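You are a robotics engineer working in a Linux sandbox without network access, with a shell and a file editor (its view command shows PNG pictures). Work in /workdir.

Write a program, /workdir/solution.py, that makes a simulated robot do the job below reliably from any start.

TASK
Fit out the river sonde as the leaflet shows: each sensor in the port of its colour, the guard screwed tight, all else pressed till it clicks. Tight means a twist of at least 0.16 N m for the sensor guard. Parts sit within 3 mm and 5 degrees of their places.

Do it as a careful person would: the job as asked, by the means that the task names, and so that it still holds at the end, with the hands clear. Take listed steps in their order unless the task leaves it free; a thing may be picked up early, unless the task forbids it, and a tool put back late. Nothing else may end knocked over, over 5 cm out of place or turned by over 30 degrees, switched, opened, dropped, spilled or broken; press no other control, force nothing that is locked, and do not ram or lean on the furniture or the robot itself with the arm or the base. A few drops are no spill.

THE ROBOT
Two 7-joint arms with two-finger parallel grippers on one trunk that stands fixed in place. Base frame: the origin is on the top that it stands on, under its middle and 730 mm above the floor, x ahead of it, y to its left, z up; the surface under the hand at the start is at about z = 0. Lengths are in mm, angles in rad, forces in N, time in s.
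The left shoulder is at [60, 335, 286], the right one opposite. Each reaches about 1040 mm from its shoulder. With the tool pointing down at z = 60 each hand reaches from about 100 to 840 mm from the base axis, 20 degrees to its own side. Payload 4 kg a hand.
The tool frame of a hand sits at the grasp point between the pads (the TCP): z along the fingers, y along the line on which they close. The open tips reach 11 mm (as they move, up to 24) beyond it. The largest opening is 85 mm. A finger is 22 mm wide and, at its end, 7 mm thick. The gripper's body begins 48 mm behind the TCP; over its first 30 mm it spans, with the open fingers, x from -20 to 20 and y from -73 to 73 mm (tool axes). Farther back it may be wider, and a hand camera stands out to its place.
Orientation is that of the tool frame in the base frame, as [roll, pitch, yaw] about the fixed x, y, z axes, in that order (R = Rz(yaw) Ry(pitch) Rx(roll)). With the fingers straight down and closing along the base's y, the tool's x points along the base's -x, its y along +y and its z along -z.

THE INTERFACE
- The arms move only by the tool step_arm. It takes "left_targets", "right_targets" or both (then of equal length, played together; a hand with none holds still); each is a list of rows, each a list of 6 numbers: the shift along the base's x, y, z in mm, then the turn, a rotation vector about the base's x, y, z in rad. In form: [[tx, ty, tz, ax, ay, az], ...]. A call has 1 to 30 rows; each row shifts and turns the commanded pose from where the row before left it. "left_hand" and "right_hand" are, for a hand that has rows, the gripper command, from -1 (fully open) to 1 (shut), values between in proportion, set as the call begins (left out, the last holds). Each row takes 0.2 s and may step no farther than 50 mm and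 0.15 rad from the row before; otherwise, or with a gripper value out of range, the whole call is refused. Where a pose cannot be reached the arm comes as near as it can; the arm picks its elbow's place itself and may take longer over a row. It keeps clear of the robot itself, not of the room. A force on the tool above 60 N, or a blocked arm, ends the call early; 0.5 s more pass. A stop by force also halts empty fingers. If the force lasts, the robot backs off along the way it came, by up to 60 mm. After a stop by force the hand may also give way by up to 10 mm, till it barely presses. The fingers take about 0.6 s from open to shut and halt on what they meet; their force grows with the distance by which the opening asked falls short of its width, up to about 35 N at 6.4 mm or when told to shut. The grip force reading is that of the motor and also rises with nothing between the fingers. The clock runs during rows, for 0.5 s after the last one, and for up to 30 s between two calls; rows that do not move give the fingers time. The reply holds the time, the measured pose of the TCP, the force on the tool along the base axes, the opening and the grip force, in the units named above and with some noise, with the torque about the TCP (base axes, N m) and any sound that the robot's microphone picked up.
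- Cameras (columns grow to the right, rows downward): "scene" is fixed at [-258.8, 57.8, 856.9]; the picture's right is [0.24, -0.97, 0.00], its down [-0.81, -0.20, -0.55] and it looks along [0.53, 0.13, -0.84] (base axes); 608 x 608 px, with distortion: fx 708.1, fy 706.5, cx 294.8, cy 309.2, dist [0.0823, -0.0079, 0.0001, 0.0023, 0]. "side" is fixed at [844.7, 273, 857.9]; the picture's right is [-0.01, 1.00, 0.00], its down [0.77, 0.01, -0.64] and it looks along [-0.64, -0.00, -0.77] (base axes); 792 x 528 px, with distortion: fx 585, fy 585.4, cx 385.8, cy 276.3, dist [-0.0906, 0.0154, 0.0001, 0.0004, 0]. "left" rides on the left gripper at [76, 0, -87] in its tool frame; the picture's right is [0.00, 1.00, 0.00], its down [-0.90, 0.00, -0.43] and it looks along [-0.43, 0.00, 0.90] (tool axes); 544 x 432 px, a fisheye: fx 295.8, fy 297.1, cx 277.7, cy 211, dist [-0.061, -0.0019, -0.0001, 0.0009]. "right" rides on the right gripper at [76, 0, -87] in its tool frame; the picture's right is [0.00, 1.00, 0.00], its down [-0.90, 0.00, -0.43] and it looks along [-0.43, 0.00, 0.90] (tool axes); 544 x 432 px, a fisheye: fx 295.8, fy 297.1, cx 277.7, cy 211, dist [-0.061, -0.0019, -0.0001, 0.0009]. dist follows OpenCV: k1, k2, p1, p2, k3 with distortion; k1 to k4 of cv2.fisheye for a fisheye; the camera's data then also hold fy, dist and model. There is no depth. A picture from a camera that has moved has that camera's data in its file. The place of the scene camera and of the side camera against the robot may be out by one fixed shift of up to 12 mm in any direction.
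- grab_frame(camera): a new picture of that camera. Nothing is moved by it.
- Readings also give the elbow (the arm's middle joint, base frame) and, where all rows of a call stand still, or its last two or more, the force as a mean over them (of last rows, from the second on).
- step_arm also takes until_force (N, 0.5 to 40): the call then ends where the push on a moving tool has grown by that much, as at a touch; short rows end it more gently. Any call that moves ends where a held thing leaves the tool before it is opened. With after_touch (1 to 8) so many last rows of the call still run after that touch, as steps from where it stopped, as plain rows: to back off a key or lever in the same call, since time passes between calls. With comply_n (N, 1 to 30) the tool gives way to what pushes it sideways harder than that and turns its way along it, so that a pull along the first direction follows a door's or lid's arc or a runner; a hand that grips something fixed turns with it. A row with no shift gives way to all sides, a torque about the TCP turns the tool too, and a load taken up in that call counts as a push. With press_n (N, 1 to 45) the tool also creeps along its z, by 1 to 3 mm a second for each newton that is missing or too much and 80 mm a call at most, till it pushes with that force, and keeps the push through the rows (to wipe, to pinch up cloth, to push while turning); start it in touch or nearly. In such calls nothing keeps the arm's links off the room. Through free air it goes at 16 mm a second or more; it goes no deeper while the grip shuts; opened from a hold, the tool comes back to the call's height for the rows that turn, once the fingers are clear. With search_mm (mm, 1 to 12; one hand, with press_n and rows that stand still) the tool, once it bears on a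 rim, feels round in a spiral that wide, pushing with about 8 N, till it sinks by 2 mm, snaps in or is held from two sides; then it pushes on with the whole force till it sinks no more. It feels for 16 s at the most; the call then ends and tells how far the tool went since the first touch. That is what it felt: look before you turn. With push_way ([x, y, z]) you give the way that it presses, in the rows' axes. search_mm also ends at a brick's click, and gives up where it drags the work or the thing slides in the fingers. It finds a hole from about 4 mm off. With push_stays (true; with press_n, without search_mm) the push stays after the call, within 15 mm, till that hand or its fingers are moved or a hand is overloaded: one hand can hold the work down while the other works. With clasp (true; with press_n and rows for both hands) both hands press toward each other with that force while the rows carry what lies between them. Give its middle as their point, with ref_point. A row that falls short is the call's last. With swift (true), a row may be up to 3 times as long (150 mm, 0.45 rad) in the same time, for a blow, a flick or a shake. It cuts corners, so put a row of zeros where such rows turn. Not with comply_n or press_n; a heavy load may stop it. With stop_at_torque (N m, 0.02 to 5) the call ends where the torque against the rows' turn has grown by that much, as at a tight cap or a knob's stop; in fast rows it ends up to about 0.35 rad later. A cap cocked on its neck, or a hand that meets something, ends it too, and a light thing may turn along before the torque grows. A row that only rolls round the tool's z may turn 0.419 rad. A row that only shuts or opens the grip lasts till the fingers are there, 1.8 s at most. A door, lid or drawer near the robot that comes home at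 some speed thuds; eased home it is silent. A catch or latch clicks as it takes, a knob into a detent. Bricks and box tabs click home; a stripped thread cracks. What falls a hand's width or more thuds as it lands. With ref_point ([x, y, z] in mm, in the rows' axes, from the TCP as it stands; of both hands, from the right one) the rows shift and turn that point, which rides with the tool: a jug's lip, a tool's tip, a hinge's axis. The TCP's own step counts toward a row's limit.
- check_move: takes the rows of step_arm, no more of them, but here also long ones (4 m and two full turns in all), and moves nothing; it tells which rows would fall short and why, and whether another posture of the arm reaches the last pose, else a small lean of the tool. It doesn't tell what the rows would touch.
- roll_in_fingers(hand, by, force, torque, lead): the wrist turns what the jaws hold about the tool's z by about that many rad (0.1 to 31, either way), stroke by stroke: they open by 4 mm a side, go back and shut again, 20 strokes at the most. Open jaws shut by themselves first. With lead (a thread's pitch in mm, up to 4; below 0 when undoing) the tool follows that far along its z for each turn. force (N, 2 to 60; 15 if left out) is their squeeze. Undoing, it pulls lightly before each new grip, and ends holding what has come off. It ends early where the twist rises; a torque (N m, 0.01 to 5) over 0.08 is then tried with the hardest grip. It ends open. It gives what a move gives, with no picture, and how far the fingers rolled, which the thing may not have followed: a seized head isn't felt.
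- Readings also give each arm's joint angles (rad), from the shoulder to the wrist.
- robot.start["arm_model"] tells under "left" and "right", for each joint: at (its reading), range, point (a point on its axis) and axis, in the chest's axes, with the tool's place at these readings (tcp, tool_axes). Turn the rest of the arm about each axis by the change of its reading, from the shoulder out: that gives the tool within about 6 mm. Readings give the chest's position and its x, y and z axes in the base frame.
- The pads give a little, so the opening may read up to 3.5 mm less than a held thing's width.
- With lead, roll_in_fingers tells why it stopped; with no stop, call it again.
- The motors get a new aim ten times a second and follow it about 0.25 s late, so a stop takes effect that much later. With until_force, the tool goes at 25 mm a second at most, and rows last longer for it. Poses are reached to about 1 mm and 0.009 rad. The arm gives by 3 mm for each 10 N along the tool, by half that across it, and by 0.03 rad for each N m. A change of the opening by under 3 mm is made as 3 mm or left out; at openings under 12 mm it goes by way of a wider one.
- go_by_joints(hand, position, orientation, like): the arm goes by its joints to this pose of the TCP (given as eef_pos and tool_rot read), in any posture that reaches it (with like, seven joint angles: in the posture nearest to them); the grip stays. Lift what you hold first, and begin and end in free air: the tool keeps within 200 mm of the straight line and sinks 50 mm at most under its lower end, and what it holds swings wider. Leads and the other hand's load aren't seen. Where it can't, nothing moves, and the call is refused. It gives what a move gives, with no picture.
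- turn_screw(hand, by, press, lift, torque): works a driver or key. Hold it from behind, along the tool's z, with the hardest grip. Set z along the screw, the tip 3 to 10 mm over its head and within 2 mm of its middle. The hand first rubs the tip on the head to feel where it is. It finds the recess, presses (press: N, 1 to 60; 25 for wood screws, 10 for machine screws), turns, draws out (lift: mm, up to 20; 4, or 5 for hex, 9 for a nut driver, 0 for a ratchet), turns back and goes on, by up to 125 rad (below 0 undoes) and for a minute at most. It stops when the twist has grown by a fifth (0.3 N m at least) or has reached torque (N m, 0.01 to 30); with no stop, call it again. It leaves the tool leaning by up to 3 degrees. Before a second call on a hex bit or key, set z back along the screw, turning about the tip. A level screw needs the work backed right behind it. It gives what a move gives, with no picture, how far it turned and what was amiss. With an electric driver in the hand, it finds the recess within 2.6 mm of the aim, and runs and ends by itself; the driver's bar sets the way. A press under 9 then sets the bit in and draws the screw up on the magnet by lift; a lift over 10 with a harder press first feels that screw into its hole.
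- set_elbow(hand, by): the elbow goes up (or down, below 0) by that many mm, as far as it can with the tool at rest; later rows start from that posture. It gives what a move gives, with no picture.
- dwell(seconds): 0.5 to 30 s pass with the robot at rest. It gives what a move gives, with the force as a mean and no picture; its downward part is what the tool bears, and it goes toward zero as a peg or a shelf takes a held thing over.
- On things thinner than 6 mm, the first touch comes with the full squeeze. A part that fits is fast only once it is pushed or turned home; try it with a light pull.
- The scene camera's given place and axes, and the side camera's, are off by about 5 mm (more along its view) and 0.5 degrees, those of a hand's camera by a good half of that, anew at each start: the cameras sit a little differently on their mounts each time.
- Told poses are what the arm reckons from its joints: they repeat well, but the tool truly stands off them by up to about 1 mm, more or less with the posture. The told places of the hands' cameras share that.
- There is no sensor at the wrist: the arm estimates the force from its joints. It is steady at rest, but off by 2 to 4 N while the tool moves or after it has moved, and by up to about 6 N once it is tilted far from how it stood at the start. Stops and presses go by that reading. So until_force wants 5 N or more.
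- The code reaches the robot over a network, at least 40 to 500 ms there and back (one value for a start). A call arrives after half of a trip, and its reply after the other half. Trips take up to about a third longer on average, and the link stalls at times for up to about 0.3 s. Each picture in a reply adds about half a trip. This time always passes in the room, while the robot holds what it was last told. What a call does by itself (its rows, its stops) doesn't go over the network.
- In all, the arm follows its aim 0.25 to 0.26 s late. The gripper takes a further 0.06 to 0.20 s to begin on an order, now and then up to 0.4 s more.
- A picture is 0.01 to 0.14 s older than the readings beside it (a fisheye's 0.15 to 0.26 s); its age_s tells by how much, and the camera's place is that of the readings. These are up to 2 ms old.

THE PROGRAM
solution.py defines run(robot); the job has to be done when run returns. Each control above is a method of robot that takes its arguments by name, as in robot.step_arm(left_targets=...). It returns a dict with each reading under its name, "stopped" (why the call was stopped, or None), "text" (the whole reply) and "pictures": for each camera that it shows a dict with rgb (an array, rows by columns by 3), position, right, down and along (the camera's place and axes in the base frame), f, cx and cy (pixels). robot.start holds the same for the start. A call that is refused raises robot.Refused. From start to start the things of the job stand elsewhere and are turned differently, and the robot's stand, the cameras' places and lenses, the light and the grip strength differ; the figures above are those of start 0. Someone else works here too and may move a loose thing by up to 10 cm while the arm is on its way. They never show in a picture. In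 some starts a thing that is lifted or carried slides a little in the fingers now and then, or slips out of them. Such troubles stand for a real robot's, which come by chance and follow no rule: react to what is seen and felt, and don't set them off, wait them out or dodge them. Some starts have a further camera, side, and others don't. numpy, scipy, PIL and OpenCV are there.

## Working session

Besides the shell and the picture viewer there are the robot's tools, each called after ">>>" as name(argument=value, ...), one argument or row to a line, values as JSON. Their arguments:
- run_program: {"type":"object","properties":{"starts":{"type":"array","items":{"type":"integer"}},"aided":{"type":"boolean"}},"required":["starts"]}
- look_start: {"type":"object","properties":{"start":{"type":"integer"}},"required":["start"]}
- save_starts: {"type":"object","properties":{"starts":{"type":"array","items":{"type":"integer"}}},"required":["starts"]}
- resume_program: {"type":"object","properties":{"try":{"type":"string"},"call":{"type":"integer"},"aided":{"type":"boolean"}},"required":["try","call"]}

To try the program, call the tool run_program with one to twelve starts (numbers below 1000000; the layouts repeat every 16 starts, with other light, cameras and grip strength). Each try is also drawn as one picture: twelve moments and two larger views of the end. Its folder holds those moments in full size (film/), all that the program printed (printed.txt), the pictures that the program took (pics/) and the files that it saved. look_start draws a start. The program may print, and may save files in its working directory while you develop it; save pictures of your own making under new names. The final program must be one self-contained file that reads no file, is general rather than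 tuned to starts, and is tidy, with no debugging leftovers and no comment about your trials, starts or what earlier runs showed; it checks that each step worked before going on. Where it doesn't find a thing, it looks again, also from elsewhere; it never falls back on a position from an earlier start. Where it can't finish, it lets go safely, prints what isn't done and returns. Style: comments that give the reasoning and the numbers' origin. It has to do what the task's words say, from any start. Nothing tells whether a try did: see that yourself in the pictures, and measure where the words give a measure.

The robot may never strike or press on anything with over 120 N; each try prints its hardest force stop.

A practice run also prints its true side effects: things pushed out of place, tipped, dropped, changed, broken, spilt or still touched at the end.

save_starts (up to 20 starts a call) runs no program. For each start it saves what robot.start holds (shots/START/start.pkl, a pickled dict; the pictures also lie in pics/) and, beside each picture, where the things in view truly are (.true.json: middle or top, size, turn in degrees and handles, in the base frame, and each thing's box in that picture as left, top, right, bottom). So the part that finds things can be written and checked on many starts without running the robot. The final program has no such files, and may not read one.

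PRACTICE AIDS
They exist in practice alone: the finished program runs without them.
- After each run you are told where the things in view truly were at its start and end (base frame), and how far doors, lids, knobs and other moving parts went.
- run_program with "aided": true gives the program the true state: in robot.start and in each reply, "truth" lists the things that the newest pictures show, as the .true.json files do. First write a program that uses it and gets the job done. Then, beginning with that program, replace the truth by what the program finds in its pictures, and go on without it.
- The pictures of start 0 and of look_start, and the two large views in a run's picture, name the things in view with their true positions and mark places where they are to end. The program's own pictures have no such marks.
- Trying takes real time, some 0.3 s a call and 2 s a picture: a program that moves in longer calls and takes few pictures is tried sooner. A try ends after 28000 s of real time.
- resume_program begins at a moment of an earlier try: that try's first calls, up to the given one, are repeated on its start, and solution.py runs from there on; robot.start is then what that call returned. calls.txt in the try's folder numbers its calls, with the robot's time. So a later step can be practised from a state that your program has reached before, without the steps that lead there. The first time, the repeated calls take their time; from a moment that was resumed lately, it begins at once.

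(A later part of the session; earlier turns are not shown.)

```bash
cd /workdir && sed -n 1,290p src/50_job.py
```

```text
# --------------------------------------------------------------------------
# The job. A hold is a part's pose in the tool's axes.
# --------------------------------------------------------------------------
# length, radius; where along it the pads take it and how far beyond the TCP that point then is;
# the openings before the grip and after letting go; the lift that frees it; the height
# of its base when put on, and on the way there, over all that is on the sonde by then.
Part = namedtuple("Part", "length radius grip_at pads wide release lift seat above")
PIN_SEAT = FACE_Z - PORT_DEPTH
GUARD_TOP_Z = GUARD_HOME_Z + GUARD_LEN
PARTS = {colour: Part(SENSOR_LEN, SENSOR_R, 68, 13, 32, 24, 120, PIN_SEAT, 180) for colour in COLOURS}
PARTS["wiper"] = Part(WIPER_LEN, HUB_R, 96, 13, 36, 30, 120, PIN_SEAT, 180)
PARTS["guard"] = Part(GUARD_LEN, GUARD_R, 61, 4, 85, 85, 150, GUARD_REST_Z, 205)
PARTS["sinker"] = Part(SINKER_H, SINKER_R, 16, 14.5, 85, 80, 110, GUARD_TOP_Z - SPIGOT_H, 230)
HOVER = 80.0      # the look before a grip is taken this far over it, clear of the tallest neighbour
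FINGERTIPS = 24.0  # beyond the TCP when shut
# A hole takes a pin that is up to 1.4 mm off. After a miss the aim goes round in steps of
# 1.6 mm, first toward and from the camera, which is the way that it judges worst.
TAPS = 1.6 * np.array([(0, 0), (0, 0), (1, 0), (-1, 0), (0, 1), (0, -1), (2, 0), (-2, 0),
                       (1, 1), (-1, -1), (1, -1), (-1, 1), (3, 0), (-3, 0)])
EXACT = 1e-3      # the spread of what a fit is not to change


def label(name):
    return name + " sensor" if name in COLOURS else name


def finger_points(opening):
    """Points on the fingers, 22 mm wide and 7 thick; the tips draw back as they open."""
    tip = np.interp(opening, [30, 58, 85], [24, 19.5, 11])
    return np.array([(x, side * (opening / 2 + y), tip - z) for x in np.linspace(-11, 11, 5)
                     for side in (1, -1) for y in (0, 7) for z in (0, 8, 16, 24, 38)])


def tool_for(pose, hold):
    R = pose[1] @ hold[1].T
    return pose[0] - R @ hold[0], R


def raised(pose, mm):
    return pose[0] + mm * UP, pose[1]


def backed(pose, mm):
    return pose[0] - mm * pose[1][:, 2], pose[1]


def camera_on(target, distance, heading, lean):
    """The tool pose that shows a point in the clear middle of the picture, 12 degrees off the fingers."""
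    R = tool_axes(heading, lean)
    return target - R @ (CAMERA + distance * np.array([-np.sin(12 * DEG), 0, np.cos(12 * DEG)])), R


def holds_for(name):
    """The ways to take a part, each with how little it is liked. The tool may
    lean, which widens the arm's reach, and may stand off a sensor's middle, which
    keeps the fingers off its neighbours on the sonde."""
    part = PARTS[name]
    if name == "guard":
        # It lies when taken and stands when put on. With the camera toward the foot and
        # the fingers leaning that way too, the hand then stays over all loose things.
        ways = [(lean, 0, shift) for lean in (75, 60, 87, -75, -60, -87) for shift in (0, -6, 6)]
    else:
        ways = [(lean, x, 0) for lean in (0, 15, -15, 30, -30) for x in ((0, 4, -4, 7, -7) if name in COLOURS else (0,))]
    for lean, x, shift in ways:
        # The brush points at the camera but for half a side of the sixteen-sided hub:
        # pads that take it by two corners let it roll.
        axes = tool_axes(np.pi * 17 / 16 if name == "wiper" else 0.0, lean * DEG).T
        dislike = abs(abs(lean) - ways[0][0]) / 50 + 0.2 * (lean < -45) + abs(x) / 40 + abs(shift) / 20
        yield dislike, (np.array([x, 0, part.pads]) - (part.grip_at + shift) * axes[:, 2], axes)


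class Job:
    def __init__(self, robot):
        self.room, readings = Room(), dict(robot.start)
        self.arms = right, left = [Arm(robot, side, self.room, readings) for side in ("right", "left")]
        right.other, left.other = left, right
        self.arm = right          # the one at work; the other is parked meanwhile
        self.sonde = None
        self.holder, self.slots = None, []
        self.loose = {}           # the parts still on the bench, and where each was last seen
        self.hold = None          # of the part in the hand
        self.taken = None         # that hold as it was at the grip
        self.source = None        # and the pose in which that part was found
        self.lost = {}            # where parts slipped out of the hand
        self.placed, self.done = [], []

    # ---- Looking round ----------------------------------------------------

    def use(self, arm):
        arm.other.park()
        self.arm = arm

    def look_at(self, arm, target, distance, leans=(0, 15, -15), unlike=()):
        """A picture of a point, from a side other than those of the given views."""
        self.use(arm)
        options = [[camera_on(target, distance, heading * DEG, lean * DEG)]
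                   for lean in leans for heading in range(0, 360, 20)]
        extra = [0.2 * (k // 18) + sum(max(option[0][1][:, 1] @ view.tool[1][:, 1] + 0.3, 0) for view in unlike)
                 for k, option in enumerate(options)]
        arm.go_to_best(options, np.array(extra), opening=85, load=OPEN_FINGERS)
        return arm.look()

    def views_of(self, target, distance=380):
        """Two more pictures of a point, by the arm on its side or else by the other."""
        views = []
        for arm in sorted(self.arms, key=lambda arm: np.linalg.norm(arm.chain.shoulder - target)
                          - 150 * (arm is self.arm)):
            try:
                while len(views) < 2:
                    views.append(self.look_at(arm, target, distance, unlike=views))
            except Trouble:
                pass
        return views

    def area(self, views, *window, **options):
        """A grid for these views, with the trunk and the leaflet's drawings struck off them."""
        for view in views:
            for a, b, radius in TRUNK:
                for centre in np.linspace(a, b, int(np.linalg.norm(np.subtract(b, a)) / radius) + 2):
                    view.hide_ball(centre, radius + 8)
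            if self.room.leaflet is not None:
                foot, inward = self.room.leaflet
                slope = np.linspace(-4, LEAFLET_H + 5, 8)[:, None] * (UP + LEAFLET_LEAN * inward)
                strips = np.linspace(-1, 1, 11)[:, None] * (LEAFLET_W / 2 + 6) * np.cross(UP, inward)
                for a, b in zip(strips, strips[1:]):
                    view.hide(foot + np.vstack([slope + a, slope + b]))
        area = Area(views, *window, **options)
        if self.sonde is not None:
            area.free &= np.linalg.norm((area.points - self.sonde[0])[..., :2], axis=-1) > 35
        return area

    def first_look(self):
        """Finds what is fixed or tall, the sonde and the leaflet, from well over both."""
        for arm in self.arms:
            arm.move(at_height(arm.aim[0], max(arm.aim[0][2], LEAFLET_H + 85)), opening=85)
        # The cameras face each other across the space that both arms can reach.
        lookouts = [camera_on(np.array([260, y, 0.0]), 450, heading * DEG, -10 * DEG)
                    for y, heading in ((-175, 90), (265, -90))]
        waiting = dict(zip(self.arms, lookouts))
        for arm in self.arms * 2:
            if arm in waiting and arm.by_joints(arm.chain.posture(*waiting[arm])):
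                del waiting[arm]
        views = [arm.look() for arm in self.arms]
        for x, y in ((300, 0), (350, 200), (350, -200), (450, 0), (None, None)):
            score, sonde = search_sonde(self.area(views))
            if score > 0.3:
                score, leaflet = search_leaflet(self.area(views, cell=4), sonde[1])
                if score > 0.45:
                    break
            if x is None:
                raise Trouble("the sonde and its leaflet were not found")
            views += self.views_of(np.array([x, y, 0.0]), 480)
        self.room.leaflet, self.room.bench = leaflet, (sonde[0], level(sonde[1]))
        self.note_sonde(sonde)
        return views

    def note_sonde(self, sonde):
        self.sonde, middle = sonde, sonde[0]
        plate = 20 * level(sonde[1] + np.pi / 2)
        self.room.things.update(plate=(middle - plate, middle + plate, 55, 12), clamp=(middle, middle, 46, 45),
                                sonde=(middle, middle, GUARD_R, FACE_Z))

    def measure_sonde(self, arm):
        """Each arm measures the ports for itself, while none is covered yet."""
        views = []
        for _ in range(3):
            for distance, leans in ((280, (0, -15)), (175, (0, 15)), (175, (0, 15)), (175, (25, 10))):
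                views.append(self.look_at(arm, self.sonde[0], distance, leans, unlike=views[-3:]))
            arm.mount = np.zeros(6)
            score, sonde = search_sonde(Area(views[-4:], self.sonde[0][:2], 20, 25, cell=1))
            if score > 0.25 and calibrate(arm, views[-4:], sonde) > 0.7:
                self.note_sonde(arm.sonde)
                return views
        raise Trouble("the ports could not be measured")

    def note(self, name, pose):
        base, axis, part = pose[0], pose[1][:, 2], PARTS[name]
        top = base + part.length * axis
        if name == "wiper":
            top = top + (BRUSH_REACH - HUB_R) * pose[1][:, 0]
        height = max(base[2], top[2]) + part.radius * np.hypot(axis[0], axis[1])
        inset = 0.6 * part.radius * axis      # rounded ends cover square ones well enough
        self.room.things[name] = (base + inset, top - inset, part.radius, height)
        if name not in self.placed:
            self.loose[name] = pose

    def take_stock(self, views, *window):
        """Notes the loose parts that these views show, and returns their names."""
        area, found = self.area(views, *window), {}
        filled = [name is not None for name in self.slots] or [True] * 5
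        score, holder = search_holder(area, filled)
        if score > 0.4:
            if not self.slots:
                self.slots = sort_sensors(area, holder) + ["wiper"]
            self.holder = holder
            self.room.things["holder"] = (slot(holder, 0), slot(holder, 4), 25, HOLDER_Z)
            found = {name: (slot(holder, k), spin(UP * (holder[1] + np.pi / 2)))
                     for k, name in enumerate(self.slots) if filled[k]}
        for name, search in (("guard", search_guard), ("sinker", search_sinker)):
            if name not in self.placed:
                score, pose = search(area)
                if score > 0.36:
                    found[name] = pose
        for name, pose in found.items():
            if name == "guard":
                pose = right_way_round(views, pose)
            self.note(name, pose)
        return found

    def seek(self, name):
        """Looks for a part where it was last seen, then over the whole bench."""
        middle, views = at_height(self.sonde[0], 0), []
        places = [at_height(self.loose[name][0], 0)] if name in self.loose else []
        places += [middle + [x, y, 0] for x, y in ((0, 0), (0, -240), (0, 240), (140, 60), (-130, 0))]
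        for place in places:
            views += self.views_of(place)
            if views and name in self.take_stock(views):
                return
        raise Trouble("the %s is nowhere to be seen" % label(name))

    def sight(self, name, view):
        """A part's exact pose, if it is still about where it was last seen."""
        pose, part = self.loose[name], PARTS[name]
        middle = pose[0] + part.length / 2 * pose[1][:, 2]
        area = Area([view], middle[:2], 18, part.length if name == "guard" else 32, cell=2 if name == "guard" else 1)
        search = {"wiper": search_wiper, "guard": search_guard, "sinker": search_sinker}.get(name)
        score, found = search(area) if search else search_sensor(area, name)
        # A round part keeps the turn that it was given, as the plan goes by that.
        pose, turn = (found, 0.15) if name in ("guard", "wiper") else ((found[0], pose[1]), EXACT)
        share, pose, _ = fit_part(name, [view], pose, middle, np.eye(3), [6, 6, EXACT, EXACT, EXACT, turn], False,
                                  (20, 10, 4, 2) if name == "guard" else (4, 3, 2))
        print("sight", name, round(score, 2), round(share, 2), pose[0].round(1))
        if score < 0.3 or share < 0.25:
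            raise Trouble("the %s is not where it was" % label(name))
        if name == "guard":
            pose = right_way_round([view], pose)
        self.note(name, pose)
        return pose

    # ---- Taking a part ----------------------------------------------------

    def squeeze_cost(self, tools, openings, name):
        """What it counts against tool poses that their fingers come near other things."""
        fingers = np.vstack([finger_points(opening) for opening in openings])
        points = np.array([p + fingers @ R.T for p, R in tools])
        gap = self.room.distance(points, ignore=(name,)).min(-1)
        return np.where(gap > 1.2, np.clip(5 - gap, 0, None) / 4, np.inf)

    def seat(self, arm, name, angle):
        return at_height(port(arm.sonde, name), PARTS[name].seat), spin(UP * (arm.sonde[1] + angle))

    def ways_on(self, arm, name, hold):
        """Turns of the part on the sonde, the tool's poses for each, and what speaks against them."""
        part = PARTS[name]
        angles = [0.0] if name == "wiper" else np.arange(0, 360, 15) * DEG
        tools = [tool_for(self.seat(arm, name, angle), hold) for angle in angles]
        options = [[raised(tool, part.above - part.seat), tool, backed(tool, 70)] for tool in tools]
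        return angles, options, self.squeeze_cost(tools, [part.release], name)

    def approach(self, name):
        """Picks the arm and the hold that suit both taking the part and putting it
        on, and goes over the part. Returns the hold and the turn of a round part."""
        part, pose, plans = PARTS[name], self.loose[name], []
        angles = np.array({"wiper": [0], "guard": [0, 15, -15]}.get(name, range(0, 360, 20))) * DEG
        turns, aslant = spin(angles[:, None] * UP), 2 * np.abs(angles) * (name == "guard")
        for arm in self.arms:
            choices, options, extra = [], [], []
            for dislike, hold in holds_for(name):
                _, ways, against = self.ways_on(arm, name, hold)
                ways = [way for way, cost in zip(ways, against) if np.isfinite(cost)]
                if ways:
                    onward = (arm.rate(ways, ignore=(name,))[0] + against[np.isfinite(against)]).min()
                    tools = [tool_for((pose[0], pose[1] @ turn), hold) for turn in turns]
                    choices += [(hold, turn) for turn in turns]
                    options += [[raised(tool, HOVER), tool, raised(tool, part.lift)] for tool in tools]
                    extra += list(dislike + aslant + onward + self.squeeze_cost(tools, (part.wide, 2 * part.radius), name))
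            if options:
                best = (arm.rate(options, ignore=(name,))[0] + extra).min()
                plans.append((best + 0.4 * (arm is not self.arm), arm, choices, options, np.array(extra)))
        for cost, arm, choices, options, extra in sorted(plans, key=lambda plan: plan[0]):
            if np.isfinite(cost):
                try:
                    self.use(arm)
                    return choices[arm.go_to_best(options, extra, opening=85, ignore=(name,))]
                except Trouble:
                    pass
        raise Trouble("neither arm can take the %s" % label(name))
```

```bash
cd /workdir && sed -n 290,560p src/50_job.py; cat dev/tail.py dev/drop.py dev/build.sh dev/sub.py dev/e2.py
```

```text
    def fetch(self, name):
        part = PARTS[name]
        for _ in range(4):
            hold, turn = self.approach(name)
            arm, planned, views = self.arm, self.loose[name], [self.arm.look()]
            pose = self.sight(name, views[0])
            # The plan leaves each joint at least 3 degrees.
            if angle_between(planned[1], pose[1]) < 3 * DEG and np.linalg.norm(pose[0] - planned[0]) < 15:
                break
        tool = tool_for((pose[0], pose[1] @ turn), hold)
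        # Someone may move it until the last moment, and a closer look is a better one.
        arm.move(*raised(tool, 55 if name == "guard" else 38), opening=part.wide)
        views.append(arm.look())
        pivot = pose[0] + part.grip_at * pose[1][:, 2]
        spread = [2, 2, EXACT, EXACT, EXACT, 0.1 if name in ("guard", "wiper") else EXACT]
        share, pose, x = fit_part(name, views[1:], pose, pivot, np.eye(3), spread, False, (4, 3, 2))
        print("close", name, arm.side, round(share, 2), x.round(2))
        if share < 0.25 or name == "guard" and right_way_round(views, pose) is not pose:
            raise Trouble("the %s is not as it seemed" % label(name))
        pose = pose[0], pose[1] @ turn
        tool = tool_for(pose, hold)
        arm.settle(at_height(tool[0], arm.pose[0][2]), tool[1])
        if not arm.reach(arm.aim[0] + tool[0] - arm.pose[0]):
            raise Trouble("the fingers met something on their way to the %s" % label(name))
        arm.settle(*tool)
        self.source, hold = pose, in_hand(arm.pose, pose)
        if not self.has(name, arm.grip(0)):
            raise Trouble("the fingers missed the %s" % label(name))
        self.taken = squared(hold)
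        self.carry(name, self.taken)
        del self.loose[name], self.room.things[name]
        self.slots = [None if other == name else other for other in self.slots]
        arm.move(arm.aim[0] + part.lift * UP, mm=15)
        self.check_hold(name)

    def carry(self, name, hold):
        """Notes a hold, and the balls that cover the part in it."""
        part, self.hold = PARTS[name], hold
        inset = min(0.8 * part.radius, part.length / 2)
        along = np.linspace(inset, part.length - inset, int(part.length / part.radius) + 1)[:, None]
        self.arm.load = np.c_[hold[0] + along * hold[1][:, 2], np.full(len(along), part.radius + 4)]

    @staticmethod
    def has(name, opening):
        """The pads give by up to 3.5 mm, and they reach 3 mm into the guard's windows."""
        return -7 < opening - 2 * PARTS[name].radius < 3

    def check_hold(self, name):
        if not self.has(name, self.arm.opening):
            raise Trouble("the %s slipped out of the fingers" % label(name))

    def measure_hold(self, name, knocked):
        """Sees how the part now sits. One camera hardly tells a slide from a tilt, but
        left to itself a part only slides downward; a knock on its end tilts it too."""
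        view = self.arm.look()
        self.check_hold(name)
        pose, (tcp, tool) = in_room(view.tool, self.taken), view.tool
        axes = np.array([np.cross(tool[:, 1], pose[1][:, 2]), tool[:, 1], pose[1][:, 2]]).T
        pads = tcp + PARTS[name].pads * tool[:, 2]
        pivot = pads + (pose[0] - pads) @ axes[:, 0] * axes[:, 0]
        if name == "guard":
            # It was lifted lying, so down was across it, and a pad may sit in a window.
            spread, reaches = [3, 1.5, 3, EXACT, 5 * DEG, EXACT], (16, 8, 4, 2)
        else:
            spread, reaches = [0.3, 0.4, 3, EXACT, (5 if knocked else 1) * DEG, 0.3 if name == "wiper" else EXACT], (5, 3, 2)
        fits = []
        for slide in (0, -4, 4, -8, 8):
            guess = pose[0] + slide * axes[:, 2], pose[1]
            if name == "wiper":
                guess = guess[0], pose[1] @ spin(UP * brush_turn(view, guess))
            share, found, x = fit_part(name, [view], guess, pivot, axes, spread, True, reaches)
            fits.append((share - 0.01 * abs(slide + x[2]), found, x + [0, 0, slide, 0, 0, 0]))
        share, found, x = max(fits, key=lambda f: f[0])
        print("hold", name, round(share, 2), x[:3].round(1), (x[3:] / DEG).round(1))
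        if share > 0.25:
            hold = in_hand(view.tool, found)
            self.carry(name, hold if name == "guard" else squared(hold))
        elif name == "guard":
            raise Trouble("the guard has shifted in the fingers")

    # ---- Putting it on ----------------------------------------------------

    def base_z(self):
        return in_room(self.arm.pose, self.hold)[0][2]

    def down_to(self, z):
        """The aim that brings the part's base straight down to this height."""
        return self.arm.aim[0] + (z - self.base_z()) * UP

    def tap(self, name, angle, offset):
        """Lowers the part gently onto its place, `offset` aside, and says whether it went in."""
        arm, part = self.arm, PARTS[name]
        base, axes = self.seat(arm, name, angle)
        side = arm.pose[1][:, 1]
        base = base + offset[0] * np.cross(side, UP) + offset[1] * side
        # A part that misses is stopped on the rim, this far over its seat.
        rim = SPIGOT_H if name == "sinker" else FACE_Z - part.seat
        arm.settle(*tool_for((at_height(base, part.above), axes), self.hold))
        if arm.reach(self.down_to(part.seat + rim + 7)):
            arm.settle(*tool_for((at_height(base, part.seat + rim + 7), axes), self.hold))
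            arm.creep(self.down_to(part.seat - 12), 5.5, 1)
        print("touch", name, round(self.base_z() - part.seat, 1), offset, arm.clicked)
        self.check_hold(name)
        return arm.clicked or self.base_z() < part.seat + 0.55 * rim

    def put_on(self, name):
        arm, part = self.arm, PARTS[name]
        angles, options, against = self.ways_on(arm, name, self.hold)
        angle = angles[arm.go_to_best(options, np.minimum(against, 5))]
        arm.clicked = False
        for k, offset in enumerate(TAPS):
            self.measure_hold(name, knocked=k > 0)
            if self.tap(name, angle, offset):
                break
            arm.move(self.down_to(part.above), mm=15)
        else:
            raise Trouble("the %s does not go in" % label(name))
        # The weakest grip passes on about 25 N; a stiffer catch is pressed from above.
        if name != "guard" and not arm.clicked:
            arm.creep(self.down_to(part.seat - 8), 20, 1)
            print("push", name, round(self.base_z() - part.seat, 1), arm.clicked)
        self.placed.append(name)
        self.note(name, self.seat(arm, name, angle))
        self.let_go(part.release)

    def put_back(self, name):
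        """Sets the part down as it was found."""
        arm, tool = self.arm, tool_for(self.source, self.hold)
        arm.go_to_best([[raised(tool, PARTS[name].lift), tool]])
        arm.settle(*raised(tool, PARTS[name].lift))
        arm.reach(arm.aim[0] + tool[0] - arm.pose[0])
        self.note(name, self.source)
        self.let_go(PARTS[name].wide)

    def press(self, name):
        """Presses a part that stands in its place with the shut fingertips."""
        part = PARTS[name]
        arm = self.over(name, part.seat + part.length + FINGERTIPS + 8, 0)
        arm.creep(arm.aim[0] - 30 * UP, 36, 1)
        print("press", name, round(arm.pose[0][2] - FINGERTIPS - part.seat - part.length, 1), arm.clicked)
        arm.move(*raised(arm.aim, 60))
        if not arm.clicked:
            raise Trouble("the %s does not click" % label(name))

    def over(self, name, z, opening):
        """Brings a hand straight down over a part on the sonde, to this height."""
        for arm in (self.arm, self.arm.other):
            tools = [(at_height(port(arm.sonde, name), z), tool_axes(heading * DEG)) for heading in range(0, 360, 15)]
            options = [[raised(tool, 70), tool] for tool in tools]
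            cost, postures = arm.rate(options, ignore=(name,))
            if np.isfinite(cost.min()):
                break
        self.use(arm)
        # The wrist may have to roll both ways, so its last joint should be near its middle.
        tool = tools[arm.go_to_best(options, np.abs(postures[:, 6]) / 2, opening=opening, ignore=(name,))]
        if not arm.reach(arm.aim[0] + tool[0] - arm.pose[0]):
            raise Trouble("the fingers met the %s too soon" % label(name))
        arm.settle(*tool)
        return arm

    def let_go(self, opening):
        arm = self.arm
        arm.grip(opening)
        self.hold, arm.load = None, OPEN_FINGERS
        arm.move(*backed(arm.aim, 70))

    def guard_height(self):
        """Where the guard's foot is on the sonde, from its outline."""
        pose = at_height(self.arm.sonde[0], (GUARD_REST_Z + GUARD_HOME_Z) / 2), np.eye(3)
        share, pose, _ = fit_part("guard", [self.arm.look()], pose, pose[0], np.eye(3),
                                  [0.3, 0.3, 6, EXACT, EXACT, EXACT], False)
        print("guard", round(share, 2), pose[0].round(1))
        return pose[0][2] if share > 0.25 else np.inf

    def screw(self):
        """Takes the guard by its top band from above and screws it down."""
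        arm = self.over("guard", GUARD_REST_Z + GUARD_LEN - 1, 85)
        # One call rolls some two and a half turns, and the thread has three.
        for _ in range(3):
            reply = arm.call("roll_in_fingers", hand=arm.side, by=31, torque=0.25, lead=THREAD_PITCH)
            arm.aim = arm.pose
            print("roll", reply["stopped"])
            if reply["stopped"]:
                break
        else:
            raise Trouble("the guard turns without coming tight")
        # A last twist, well over the 0.16 N m asked, makes sure. The open hand first gets room for it.
        if arm.chain.high[6] - arm.chain.signs[6] * arm.q[6] < 0.6:
            arm.step([[0, 0, 0, 0, 0, 0.1]] * 6, opening=85)
        arm.grip(0)
        reply = arm.step([[0, 0, 0, 0, 0, -0.02]] * 25, stop_at_torque=0.5)
        print("tight", reply["stopped"], reply[arm.side + "_ft_torque"])
        arm.grip(85)
        arm.move(*raised(arm.aim, 75))
        if not reply["stopped"] or self.guard_height() > GUARD_HOME_Z + 3:
            raise Trouble("the guard does not come tight on the sonde's shoulder")

    # ---- The whole ----------------------------------------------------------

    def back_off(self, name):
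        """After a trouble: straight up into free air, and whatever is still held goes back."""
        arm = self.arm
        if self.hold is not None and not self.has(name, arm.opening):
            self.hold, arm.load = None, OPEN_FINGERS
            self.lost[name] = at_height(arm.pose[0], 0)
        if self.hold is None:
            arm.grip(max(PARTS[name].wide, arm.opening))
        arm.move(at_height(arm.pose[0], max(arm.pose[0][2], 290)), mm=15)
        if self.hold is not None:
            self.put_back(name)

    def attempt(self, name):
        for trial in range(6):
            try:
                if trial:
                    self.back_off(name)
                if name not in self.placed:
                    if trial or name not in self.loose:
                        self.seek(name)
                    self.fetch(name)
                    self.put_on(name)
                if name == "guard":
                    self.screw()
                elif not self.arm.clicked:
                    self.press(name)
                return self.done.append(name)
            except Trouble as trouble:
                print("Trouble:", trouble)
        raise Trouble("the %s could not be fitted" % label(name))

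    def work(self):
        views = self.first_look()
        for arm in self.arms[::-1]:
            views += self.measure_sonde(arm)
        self.take_stock(views)
        for name in PARTS:
            self.attempt(name)
        self.arm.move(*raised(self.arm.aim, 60))


def squared(hold):
    """The pads centre a round part between them and lay it along them, whatever was seen."""
    base, axes = hold
    axis = unit(axes[:, 2] * [1, 0, 1])
    return base * [1, 0, 1], spin(np.cross(axes[:, 2], axis)) @ axes


def run(robot):
    job = Job(robot)
    try:
        job.work()
        print("The sonde is fitted out.")
    except Trouble as trouble:
        print("Not done:", trouble)

# ---- development only: records every call, and keeps the chatter in a file ----
import pickle as _pk, traceback as _tb, builtins as _bi
_notes=[]
def print(*a):
    _notes.append(' '.join(str(x) for x in a))
    if str(a[0])[:1].isupper(): _bi.print(*a)
class _Rec:
    def __init__(s, r): s._r=r; s.start=r.start; s.Refused=r.Refused; s.log=[('start',{},r.start)]
    def __getattr__(s, n):
        f=getattr(s._r,n)
        def g(**k):
            try: rep=f(**k)
            except s._r.Refused as e:
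                s.log.append((n,k,{'refused':str(e)})); raise
            s.log.append((n,k,rep)); _notes.append(len(s.log)-1); return rep
        return g
_run=run
def run(robot):
    r=_Rec(robot)
    try: _run(r)
    except Exception: _bi.print(_tb.format_exc()[-900:])
    finally:
        _pk.dump(r.log,open('log.pkl','wb'))
        i=0
        with open('notes.txt','w') as f:
            for n in _notes:
                if isinstance(n,int): i=n
                else: f.write('%d %s\n'%(i,n))

# ---- development only: drop each part somewhere on its way, and look at it ----
def _work(self):
    views = self.first_look()
    for arm in self.arms[::-1]:
        views += self.measure_sonde(arm)
    self.take_stock(views)
    g=np.random.default_rng(int(abs(sum(self.arm.robot.start['left_eef_pos']))*1000+views[0].f[0]*100))
    for name in PARTS:
        try:
            if name in ('guard','sinker'): self.seek(name)
            self.fetch(name)
            arm=self.arm
            angles, options, against = self.ways_on(arm, name, self.hold)
            st=arm.step
            def cut(rows,opening=None,**k):
                n=int(g.integers(0,len(rows)-1)); arm.step=st
                if n: st(rows[:n])
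                r=st(rows[n:n+3],opening=PARTS[name].wide); st(STILL*6)
                print("drop",name,n,len(rows),arm.pose[0].round())
                raise Trouble("dropped")
            arm.step=cut
            arm.go_to_best(options, np.minimum(against, 5))
        except Trouble as t:
            self.arm.__dict__.pop('step',None)
            print('t',t)
            self.hold, self.arm.load = None, OPEN_FINGERS
            self.arm.move(at_height(self.arm.pose[0], max(self.arm.pose[0][2], 290)))
            T=[t for t in self.arm.readings.get('truth',[]) if _N.get(t['name'])==name]
            if T:
                print("Fell",name,T[0]['centre'],T[0]['yaw'],T[0]['tilt'])
                vs=[]
                try:
                    for k in range(3): vs.append(self.look_at(self.arm,at_height(T[0]['centre'],10),300,unlike=vs)); print('fallen',name)
                except Trouble: pass
            else: print("Fell",name,'unseen')
_N={'optical sensor':'yellow','turbidity sensor':'red','pH sensor':'blue','conductivity sensor':'green','sensor wiper':'wiper','sensor guard':'guard','steel sinker':'sinker'}
Job.work=_work
#!/bin/bash
# build.sh [extra files]: solution.py from the parts
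cd /workdir; cat src/*.py "$@" > solution.py; python3 -m py_compile solution.py
def sub(f,a,b):
    f='/workdir/src/'+f;s=open(f).read(); assert s.count(a)==1,(f,a,s.count(a)); open(f,'w').write(s.replace(a,b))
from sub import sub
import re
def between(f,a,b,new):
    f='/workdir/src/'+f;s=open(f).read();i=s.index(a);j=s.index(b,i) if b else len(s);open(f,'w').write(s[:i]+new+s[j:])
if __name__=='__main__':
  sub('20_view.py','reaches=(6, 3, 2), start=None):','reaches):')
  sub('20_view.py','x = np.zeros(len(spread)) if start is None else np.asarray(start, float)','x = np.zeros(len(spread))')
  between('30_find.py','def fit_part(','def calibrate','''def turned(pose, pivot, turn):
    return pivot + spin(turn) @ (pose[0] - pivot), spin(turn) @ pose[1]


def fit_part(name, views, pose, pivot, axes, spread, free, reaches=(8, 4, 2)):
    """Fits a pose that may shift along the given axes and turn round them at the pivot."""
    def moved(x):
        base, part_axes = turned(pose, pivot, axes @ x[3:])
        return base + axes @ x[:3], part_axes

    x, share = fit(lambda x: [o for view in views for o in outlines_of(name, view, moved(x), free)], spread, reaches)
    return share, moved(x), x


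''')
  sub('10_geo.py','''def tool_axes(''','''def angle_between(a, b):
    return np.linalg.norm(turn_between(a, b))


def tool_axes(''')
  s=open('/workdir/src/40_arm.py').read()
  s=s.replace('np.linalg.norm(turn_between(R, self.pose[1]))','angle_between(R, self.pose[1])').replace('np.linalg.norm(turn_between(self.pose[1], R))','angle_between(R, self.pose[1])').replace('np.linalg.norm(turn_between(R[keep[-1]], R[k + 1]))','angle_between(R[keep[-1]], R[k + 1])')
  open('/workdir/src/40_arm.py','w').write(s)
  between('50_job.py','    def fetch(','    @staticmethod','''    def fetch(self, name):
        part = PARTS[name]
        for _ in range(4):
            hold, turn = self.approach(name)
            arm, planned, views = self.arm, self.loose[name], [self.arm.look()]
            pose = self.sight(name, views[0])
            # The plan leaves each joint at least 3 degrees.
            if angle_between(planned[1], pose[1]) < 3 * DEG and np.linalg.norm(pose[0] - planned[0]) < 15:
                break
        tool = tool_for((pose[0], pose[1] @ turn), hold)
        # Someone may move it until the last moment, and a closer look is a better one.
        arm.move(*raised(tool, 55 if name == "guard" else 38), opening=part.wide)
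        views.append(arm.look())
        pivot = pose[0] + part.grip_at * pose[1][:, 2]
        spread = [2, 2, EXACT, EXACT, EXACT, 0.1 if name in ("guard", "wiper") else EXACT]
        share, pose, x = fit_part(name, views[1:], pose, pivot, np.eye(3), spread, False, (4, 3, 2))
        print("close", name, arm.side, round(share, 2), x.round(2))
        if share < 0.25 or name == "guard" and right_way_round(views, pose) is not pose:
            raise Trouble("the %s is not as it seemed" % label(name))
        pose = pose[0], pose[1] @ turn
        tool = tool_for(pose, hold)
        arm.settle(at_height(tool[0], arm.pose[0][2]), tool[1])
        if not arm.reach(arm.aim[0] + tool[0] - arm.pose[0]):
            raise Trouble("the fingers met something on their way to the %s" % label(name))
        arm.settle(*tool)
        self.source, hold = pose, in_hand(arm.pose, pose)
        if not self.has(name, arm.grip(0)):
            raise Trouble("the fingers missed the %s" % label(name))
        self.taken = squared(hold)
        self.carry(name, self.taken)
        del self.loose[name], self.room.things[name]
        self.slots = [None if other == name else other for other in self.slots]
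        arm.move(arm.aim[0] + part.lift * UP, mm=15)
        self.check_hold(name)

    def carry(self, name, hold):
        """Notes a hold, and the balls that cover the part in it."""
        part, self.hold = PARTS[name], hold
        inset = min(0.8 * part.radius, part.length / 2)
        along = np.linspace(inset, part.length - inset, int(part.length / part.radius) + 1)[:, None]
        self.arm.load = np.c_[hold[0] + along * hold[1][:, 2], np.full(len(along), part.radius + 4)]

''')
  between('50_job.py','    def measure_hold(','    # ---- Putting it on','''    def measure_hold(self, name, knocked):
        """Sees how the part now sits. One camera hardly tells a slide from a tilt, but
        left to itself a part only slides downward; a knock on its end tilts it too."""
        view = self.arm.look()
        self.check_hold(name)
        pose, (tcp, tool) = in_room(view.tool, self.taken), view.tool
        axes = np.array([np.cross(tool[:, 1], pose[1][:, 2]), tool[:, 1], pose[1][:, 2]]).T
        pads = tcp + PARTS[name].pads * tool[:, 2]
        pivot = pads + (pose[0] - pads) @ axes[:, 0] * axes[:, 0]
        if name == "guard":
            # It was lifted lying, so down was across it, and a pad may sit in a window.
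            spread, reaches = [3, 1.5, 3, EXACT, 5 * DEG, EXACT], (16, 8, 4, 2)
        else:
            spread, reaches = [0.3, 0.4, 3, EXACT, (5 if knocked else 1) * DEG, 0.3 if name == "wiper" else EXACT], (5, 3, 2)
        guesses = [(slide, 0) for slide in (0, -4, 4, -8, 8)]
        guesses += [(0, tilt) for tilt in (-10, 10, -20, 20, -30, 30, -40, 40) if name == "guard" or knocked]
        fits = []
        for slide, tilt in guesses:
            base, part_axes = turned(pose, pivot, tilt * DEG * axes[:, 1])
            guess = base + slide * axes[:, 2], part_axes
            if name == "wiper":
                guess = guess[0], part_axes @ spin(UP * brush_turn(view, guess))
            share, found, x = fit_part(name, [view], guess, pivot, axes, spread, True, reaches)
            fits.append((share - 0.01 * abs(slide + x[2]) - 0.005 * abs(tilt), found, x + [0, 0, slide, 0, tilt * DEG, 0]))
        share, found, x = max(fits, key=lambda f: f[0])
        print("hold", name, round(share, 2), x[:3].round(1), (x[3:] / DEG).round(1))
        if share > 0.25:
            hold = in_hand(view.tool, found)
            self.carry(name, hold if name == "guard" else squared(hold))
        elif name == "guard":
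            raise Trouble("the guard has shifted in the fingers")

''')
  between('50_job.py','    def lower(','    def press(','''    def down_to(self, z):
        """The aim that brings the part's base straight down to this height."""
        return self.arm.aim[0] + (z - self.base_z()) * UP

    def tap(self, name, angle, offset):
        """Lowers the part gently onto its place, `offset` aside, and says whether it went in."""
        arm, part = self.arm, PARTS[name]
        base, axes = self.seat(arm, name, angle)
        side = arm.pose[1][:, 1]
        base = base + offset[0] * np.cross(side, UP) + offset[1] * side
        # A part that misses is stopped on the rim, this far over its seat.
        rim = SPIGOT_H if name == "sinker" else FACE_Z - part.seat
        arm.settle(*tool_for((at_height(base, part.above), axes), self.hold))
        if arm.reach(self.down_to(part.seat + rim + 7)):
            arm.settle(*tool_for((at_height(base, part.seat + rim + 7), axes), self.hold))
            arm.creep(self.down_to(part.seat - 12), 5.5, 1)
        print("touch", name, round(self.base_z() - part.seat, 1), offset, arm.clicked)
        self.check_hold(name)
        return arm.clicked or self.base_z() < part.seat + 0.55 * rim

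    def line_up(self, name):
        """Carries the part over its place; returns the turn that it has there, and the hold planned for."""
        angles, options, against = self.ways_on(self.arm, name, self.hold)
        return angles[self.arm.go_to_best(options, np.minimum(against, 5))], self.hold

    def put_on(self, name):
        arm, part = self.arm, PARTS[name]
        angle, planned = self.line_up(name)
        arm.clicked = False
        for k, offset in enumerate(TAPS):
            self.measure_hold(name, knocked=k > 0)
            if angle_between(planned[1], self.hold[1]) > 8 * DEG:
                angle, planned = self.line_up(name)
                self.measure_hold(name, knocked=k > 0)
            if self.tap(name, angle, offset):
                break
            arm.move(self.down_to(part.above), mm=15)
        else:
            raise Trouble("the %s does not go in" % label(name))
        # The weakest grip passes on about 25 N; a stiffer catch is pressed from above.
        if name != "guard" and not arm.clicked:
            arm.creep(self.down_to(part.seat - 8), 20, 1)
            print("push", name, round(self.base_z() - part.seat, 1), arm.clicked)
        self.placed.append(name)
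        self.note(name, self.seat(arm, name, angle))
        self.let_go(part.release)

    def put_back(self, name):
        """Sets the part down as it was found."""
        arm, tool = self.arm, tool_for(self.source, self.hold)
        arm.go_to_best([[raised(tool, PARTS[name].lift), tool]])
        arm.settle(*raised(tool, PARTS[name].lift))
        arm.reach(arm.aim[0] + tool[0] - arm.pose[0])
        self.note(name, self.source)
        self.let_go(PARTS[name].wide)

''')
  sub('50_job.py','''        if arm.creep(arm.aim[0] + tool[0] - arm.pose[0]):
            raise Trouble("the fingers met the %s too soon"''','''        if not arm.reach(arm.aim[0] + tool[0] - arm.pose[0]):
            raise Trouble("the fingers met the %s too soon"''')
  between('50_job.py','    def screw(','    # ---- The whole','''    def screw(self):
        """Takes the guard by its top band from above and screws it down."""
        arm = self.over("guard", GUARD_REST_Z + GUARD_LEN - 1, 85)
        # One call rolls some two and a half turns, and the thread has three.
        for _ in range(3):
            reply = arm.call("roll_in_fingers", hand=arm.side, by=31, torque=0.25, lead=THREAD_PITCH)
            arm.aim = arm.pose
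            print("roll", reply["stopped"])
            if reply["stopped"]:
                break
        else:
            raise Trouble("the guard turns without coming tight")
        # A last twist, well over the 0.16 N m asked, makes sure. The open hand first gets room for it.
        arm.step([[0, 0, 0, 0, 0, 0.1]] * 6 * (arm.chain.slack(arm.q) < 0.6) + STILL, opening=85)
        arm.grip(0)
        reply = arm.step([[0, 0, 0, 0, 0, -0.02]] * 25, stop_at_torque=0.5)
        print("tight", reply["stopped"], reply[arm.side + "_ft_torque"])
        arm.grip(85)
        arm.move(*raised(arm.aim, 75))
        if not reply["stopped"] or self.guard_height() > GUARD_HOME_Z + 3:
            raise Trouble("the guard does not come tight on the sonde's shoulder")

''')
  between('50_job.py','    def back_off(','    def work(','''    def back_off(self, name):
        """After a trouble: straight up into free air, and whatever is still held goes back."""
        arm = self.arm
        if self.hold is not None and not self.has(name, arm.opening):
            self.hold, arm.load = None, OPEN_FINGERS
            self.lost[name] = at_height(arm.pose[0], 0)
        if self.hold is None:
            arm.grip(max(PARTS[name].wide, arm.opening))
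        arm.move(at_height(arm.pose[0], max(arm.pose[0][2], 290)), mm=15)
        if self.hold is not None:
            self.put_back(name)

    def attempt(self, name):
        for trial in range(6):
            try:
                if trial:
                    self.back_off(name)
                if name not in self.placed:
                    if trial or name not in self.loose:
                        self.seek(name)
                    self.fetch(name)
                    self.put_on(name)
                if name == "guard":
                    self.screw()
                elif not self.arm.clicked:
                    self.press(name)
                return self.done.append(name)
            except Trouble as trouble:
                print("Trouble:", trouble)
        raise Trouble("the %s could not be fitted" % label(name))

''')
  sub('50_job.py','''        self.source = None        # the tool's pose where it took that part
        self.taken = None         # and that hold as it was at the grip
''','''        self.taken = None         # that hold as it was at the grip
        self.source = None        # and the pose in which that part was found
        self.lost = {}            # where parts slipped out of the hand
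''')
  sub('50_job.py','filled = [name in self.loose for name in self.slots] or [True] * 5','filled = [name is not None for name in self.slots] or [True] * 5')
  sub('50_job.py','''        if name == "guard":
            pose = right_way_round([view], pose)
        self.note(name, pose)
''','''        if name == "guard":
            pose = right_way_round([view], pose)
        self.note(name, pose)
''')
```

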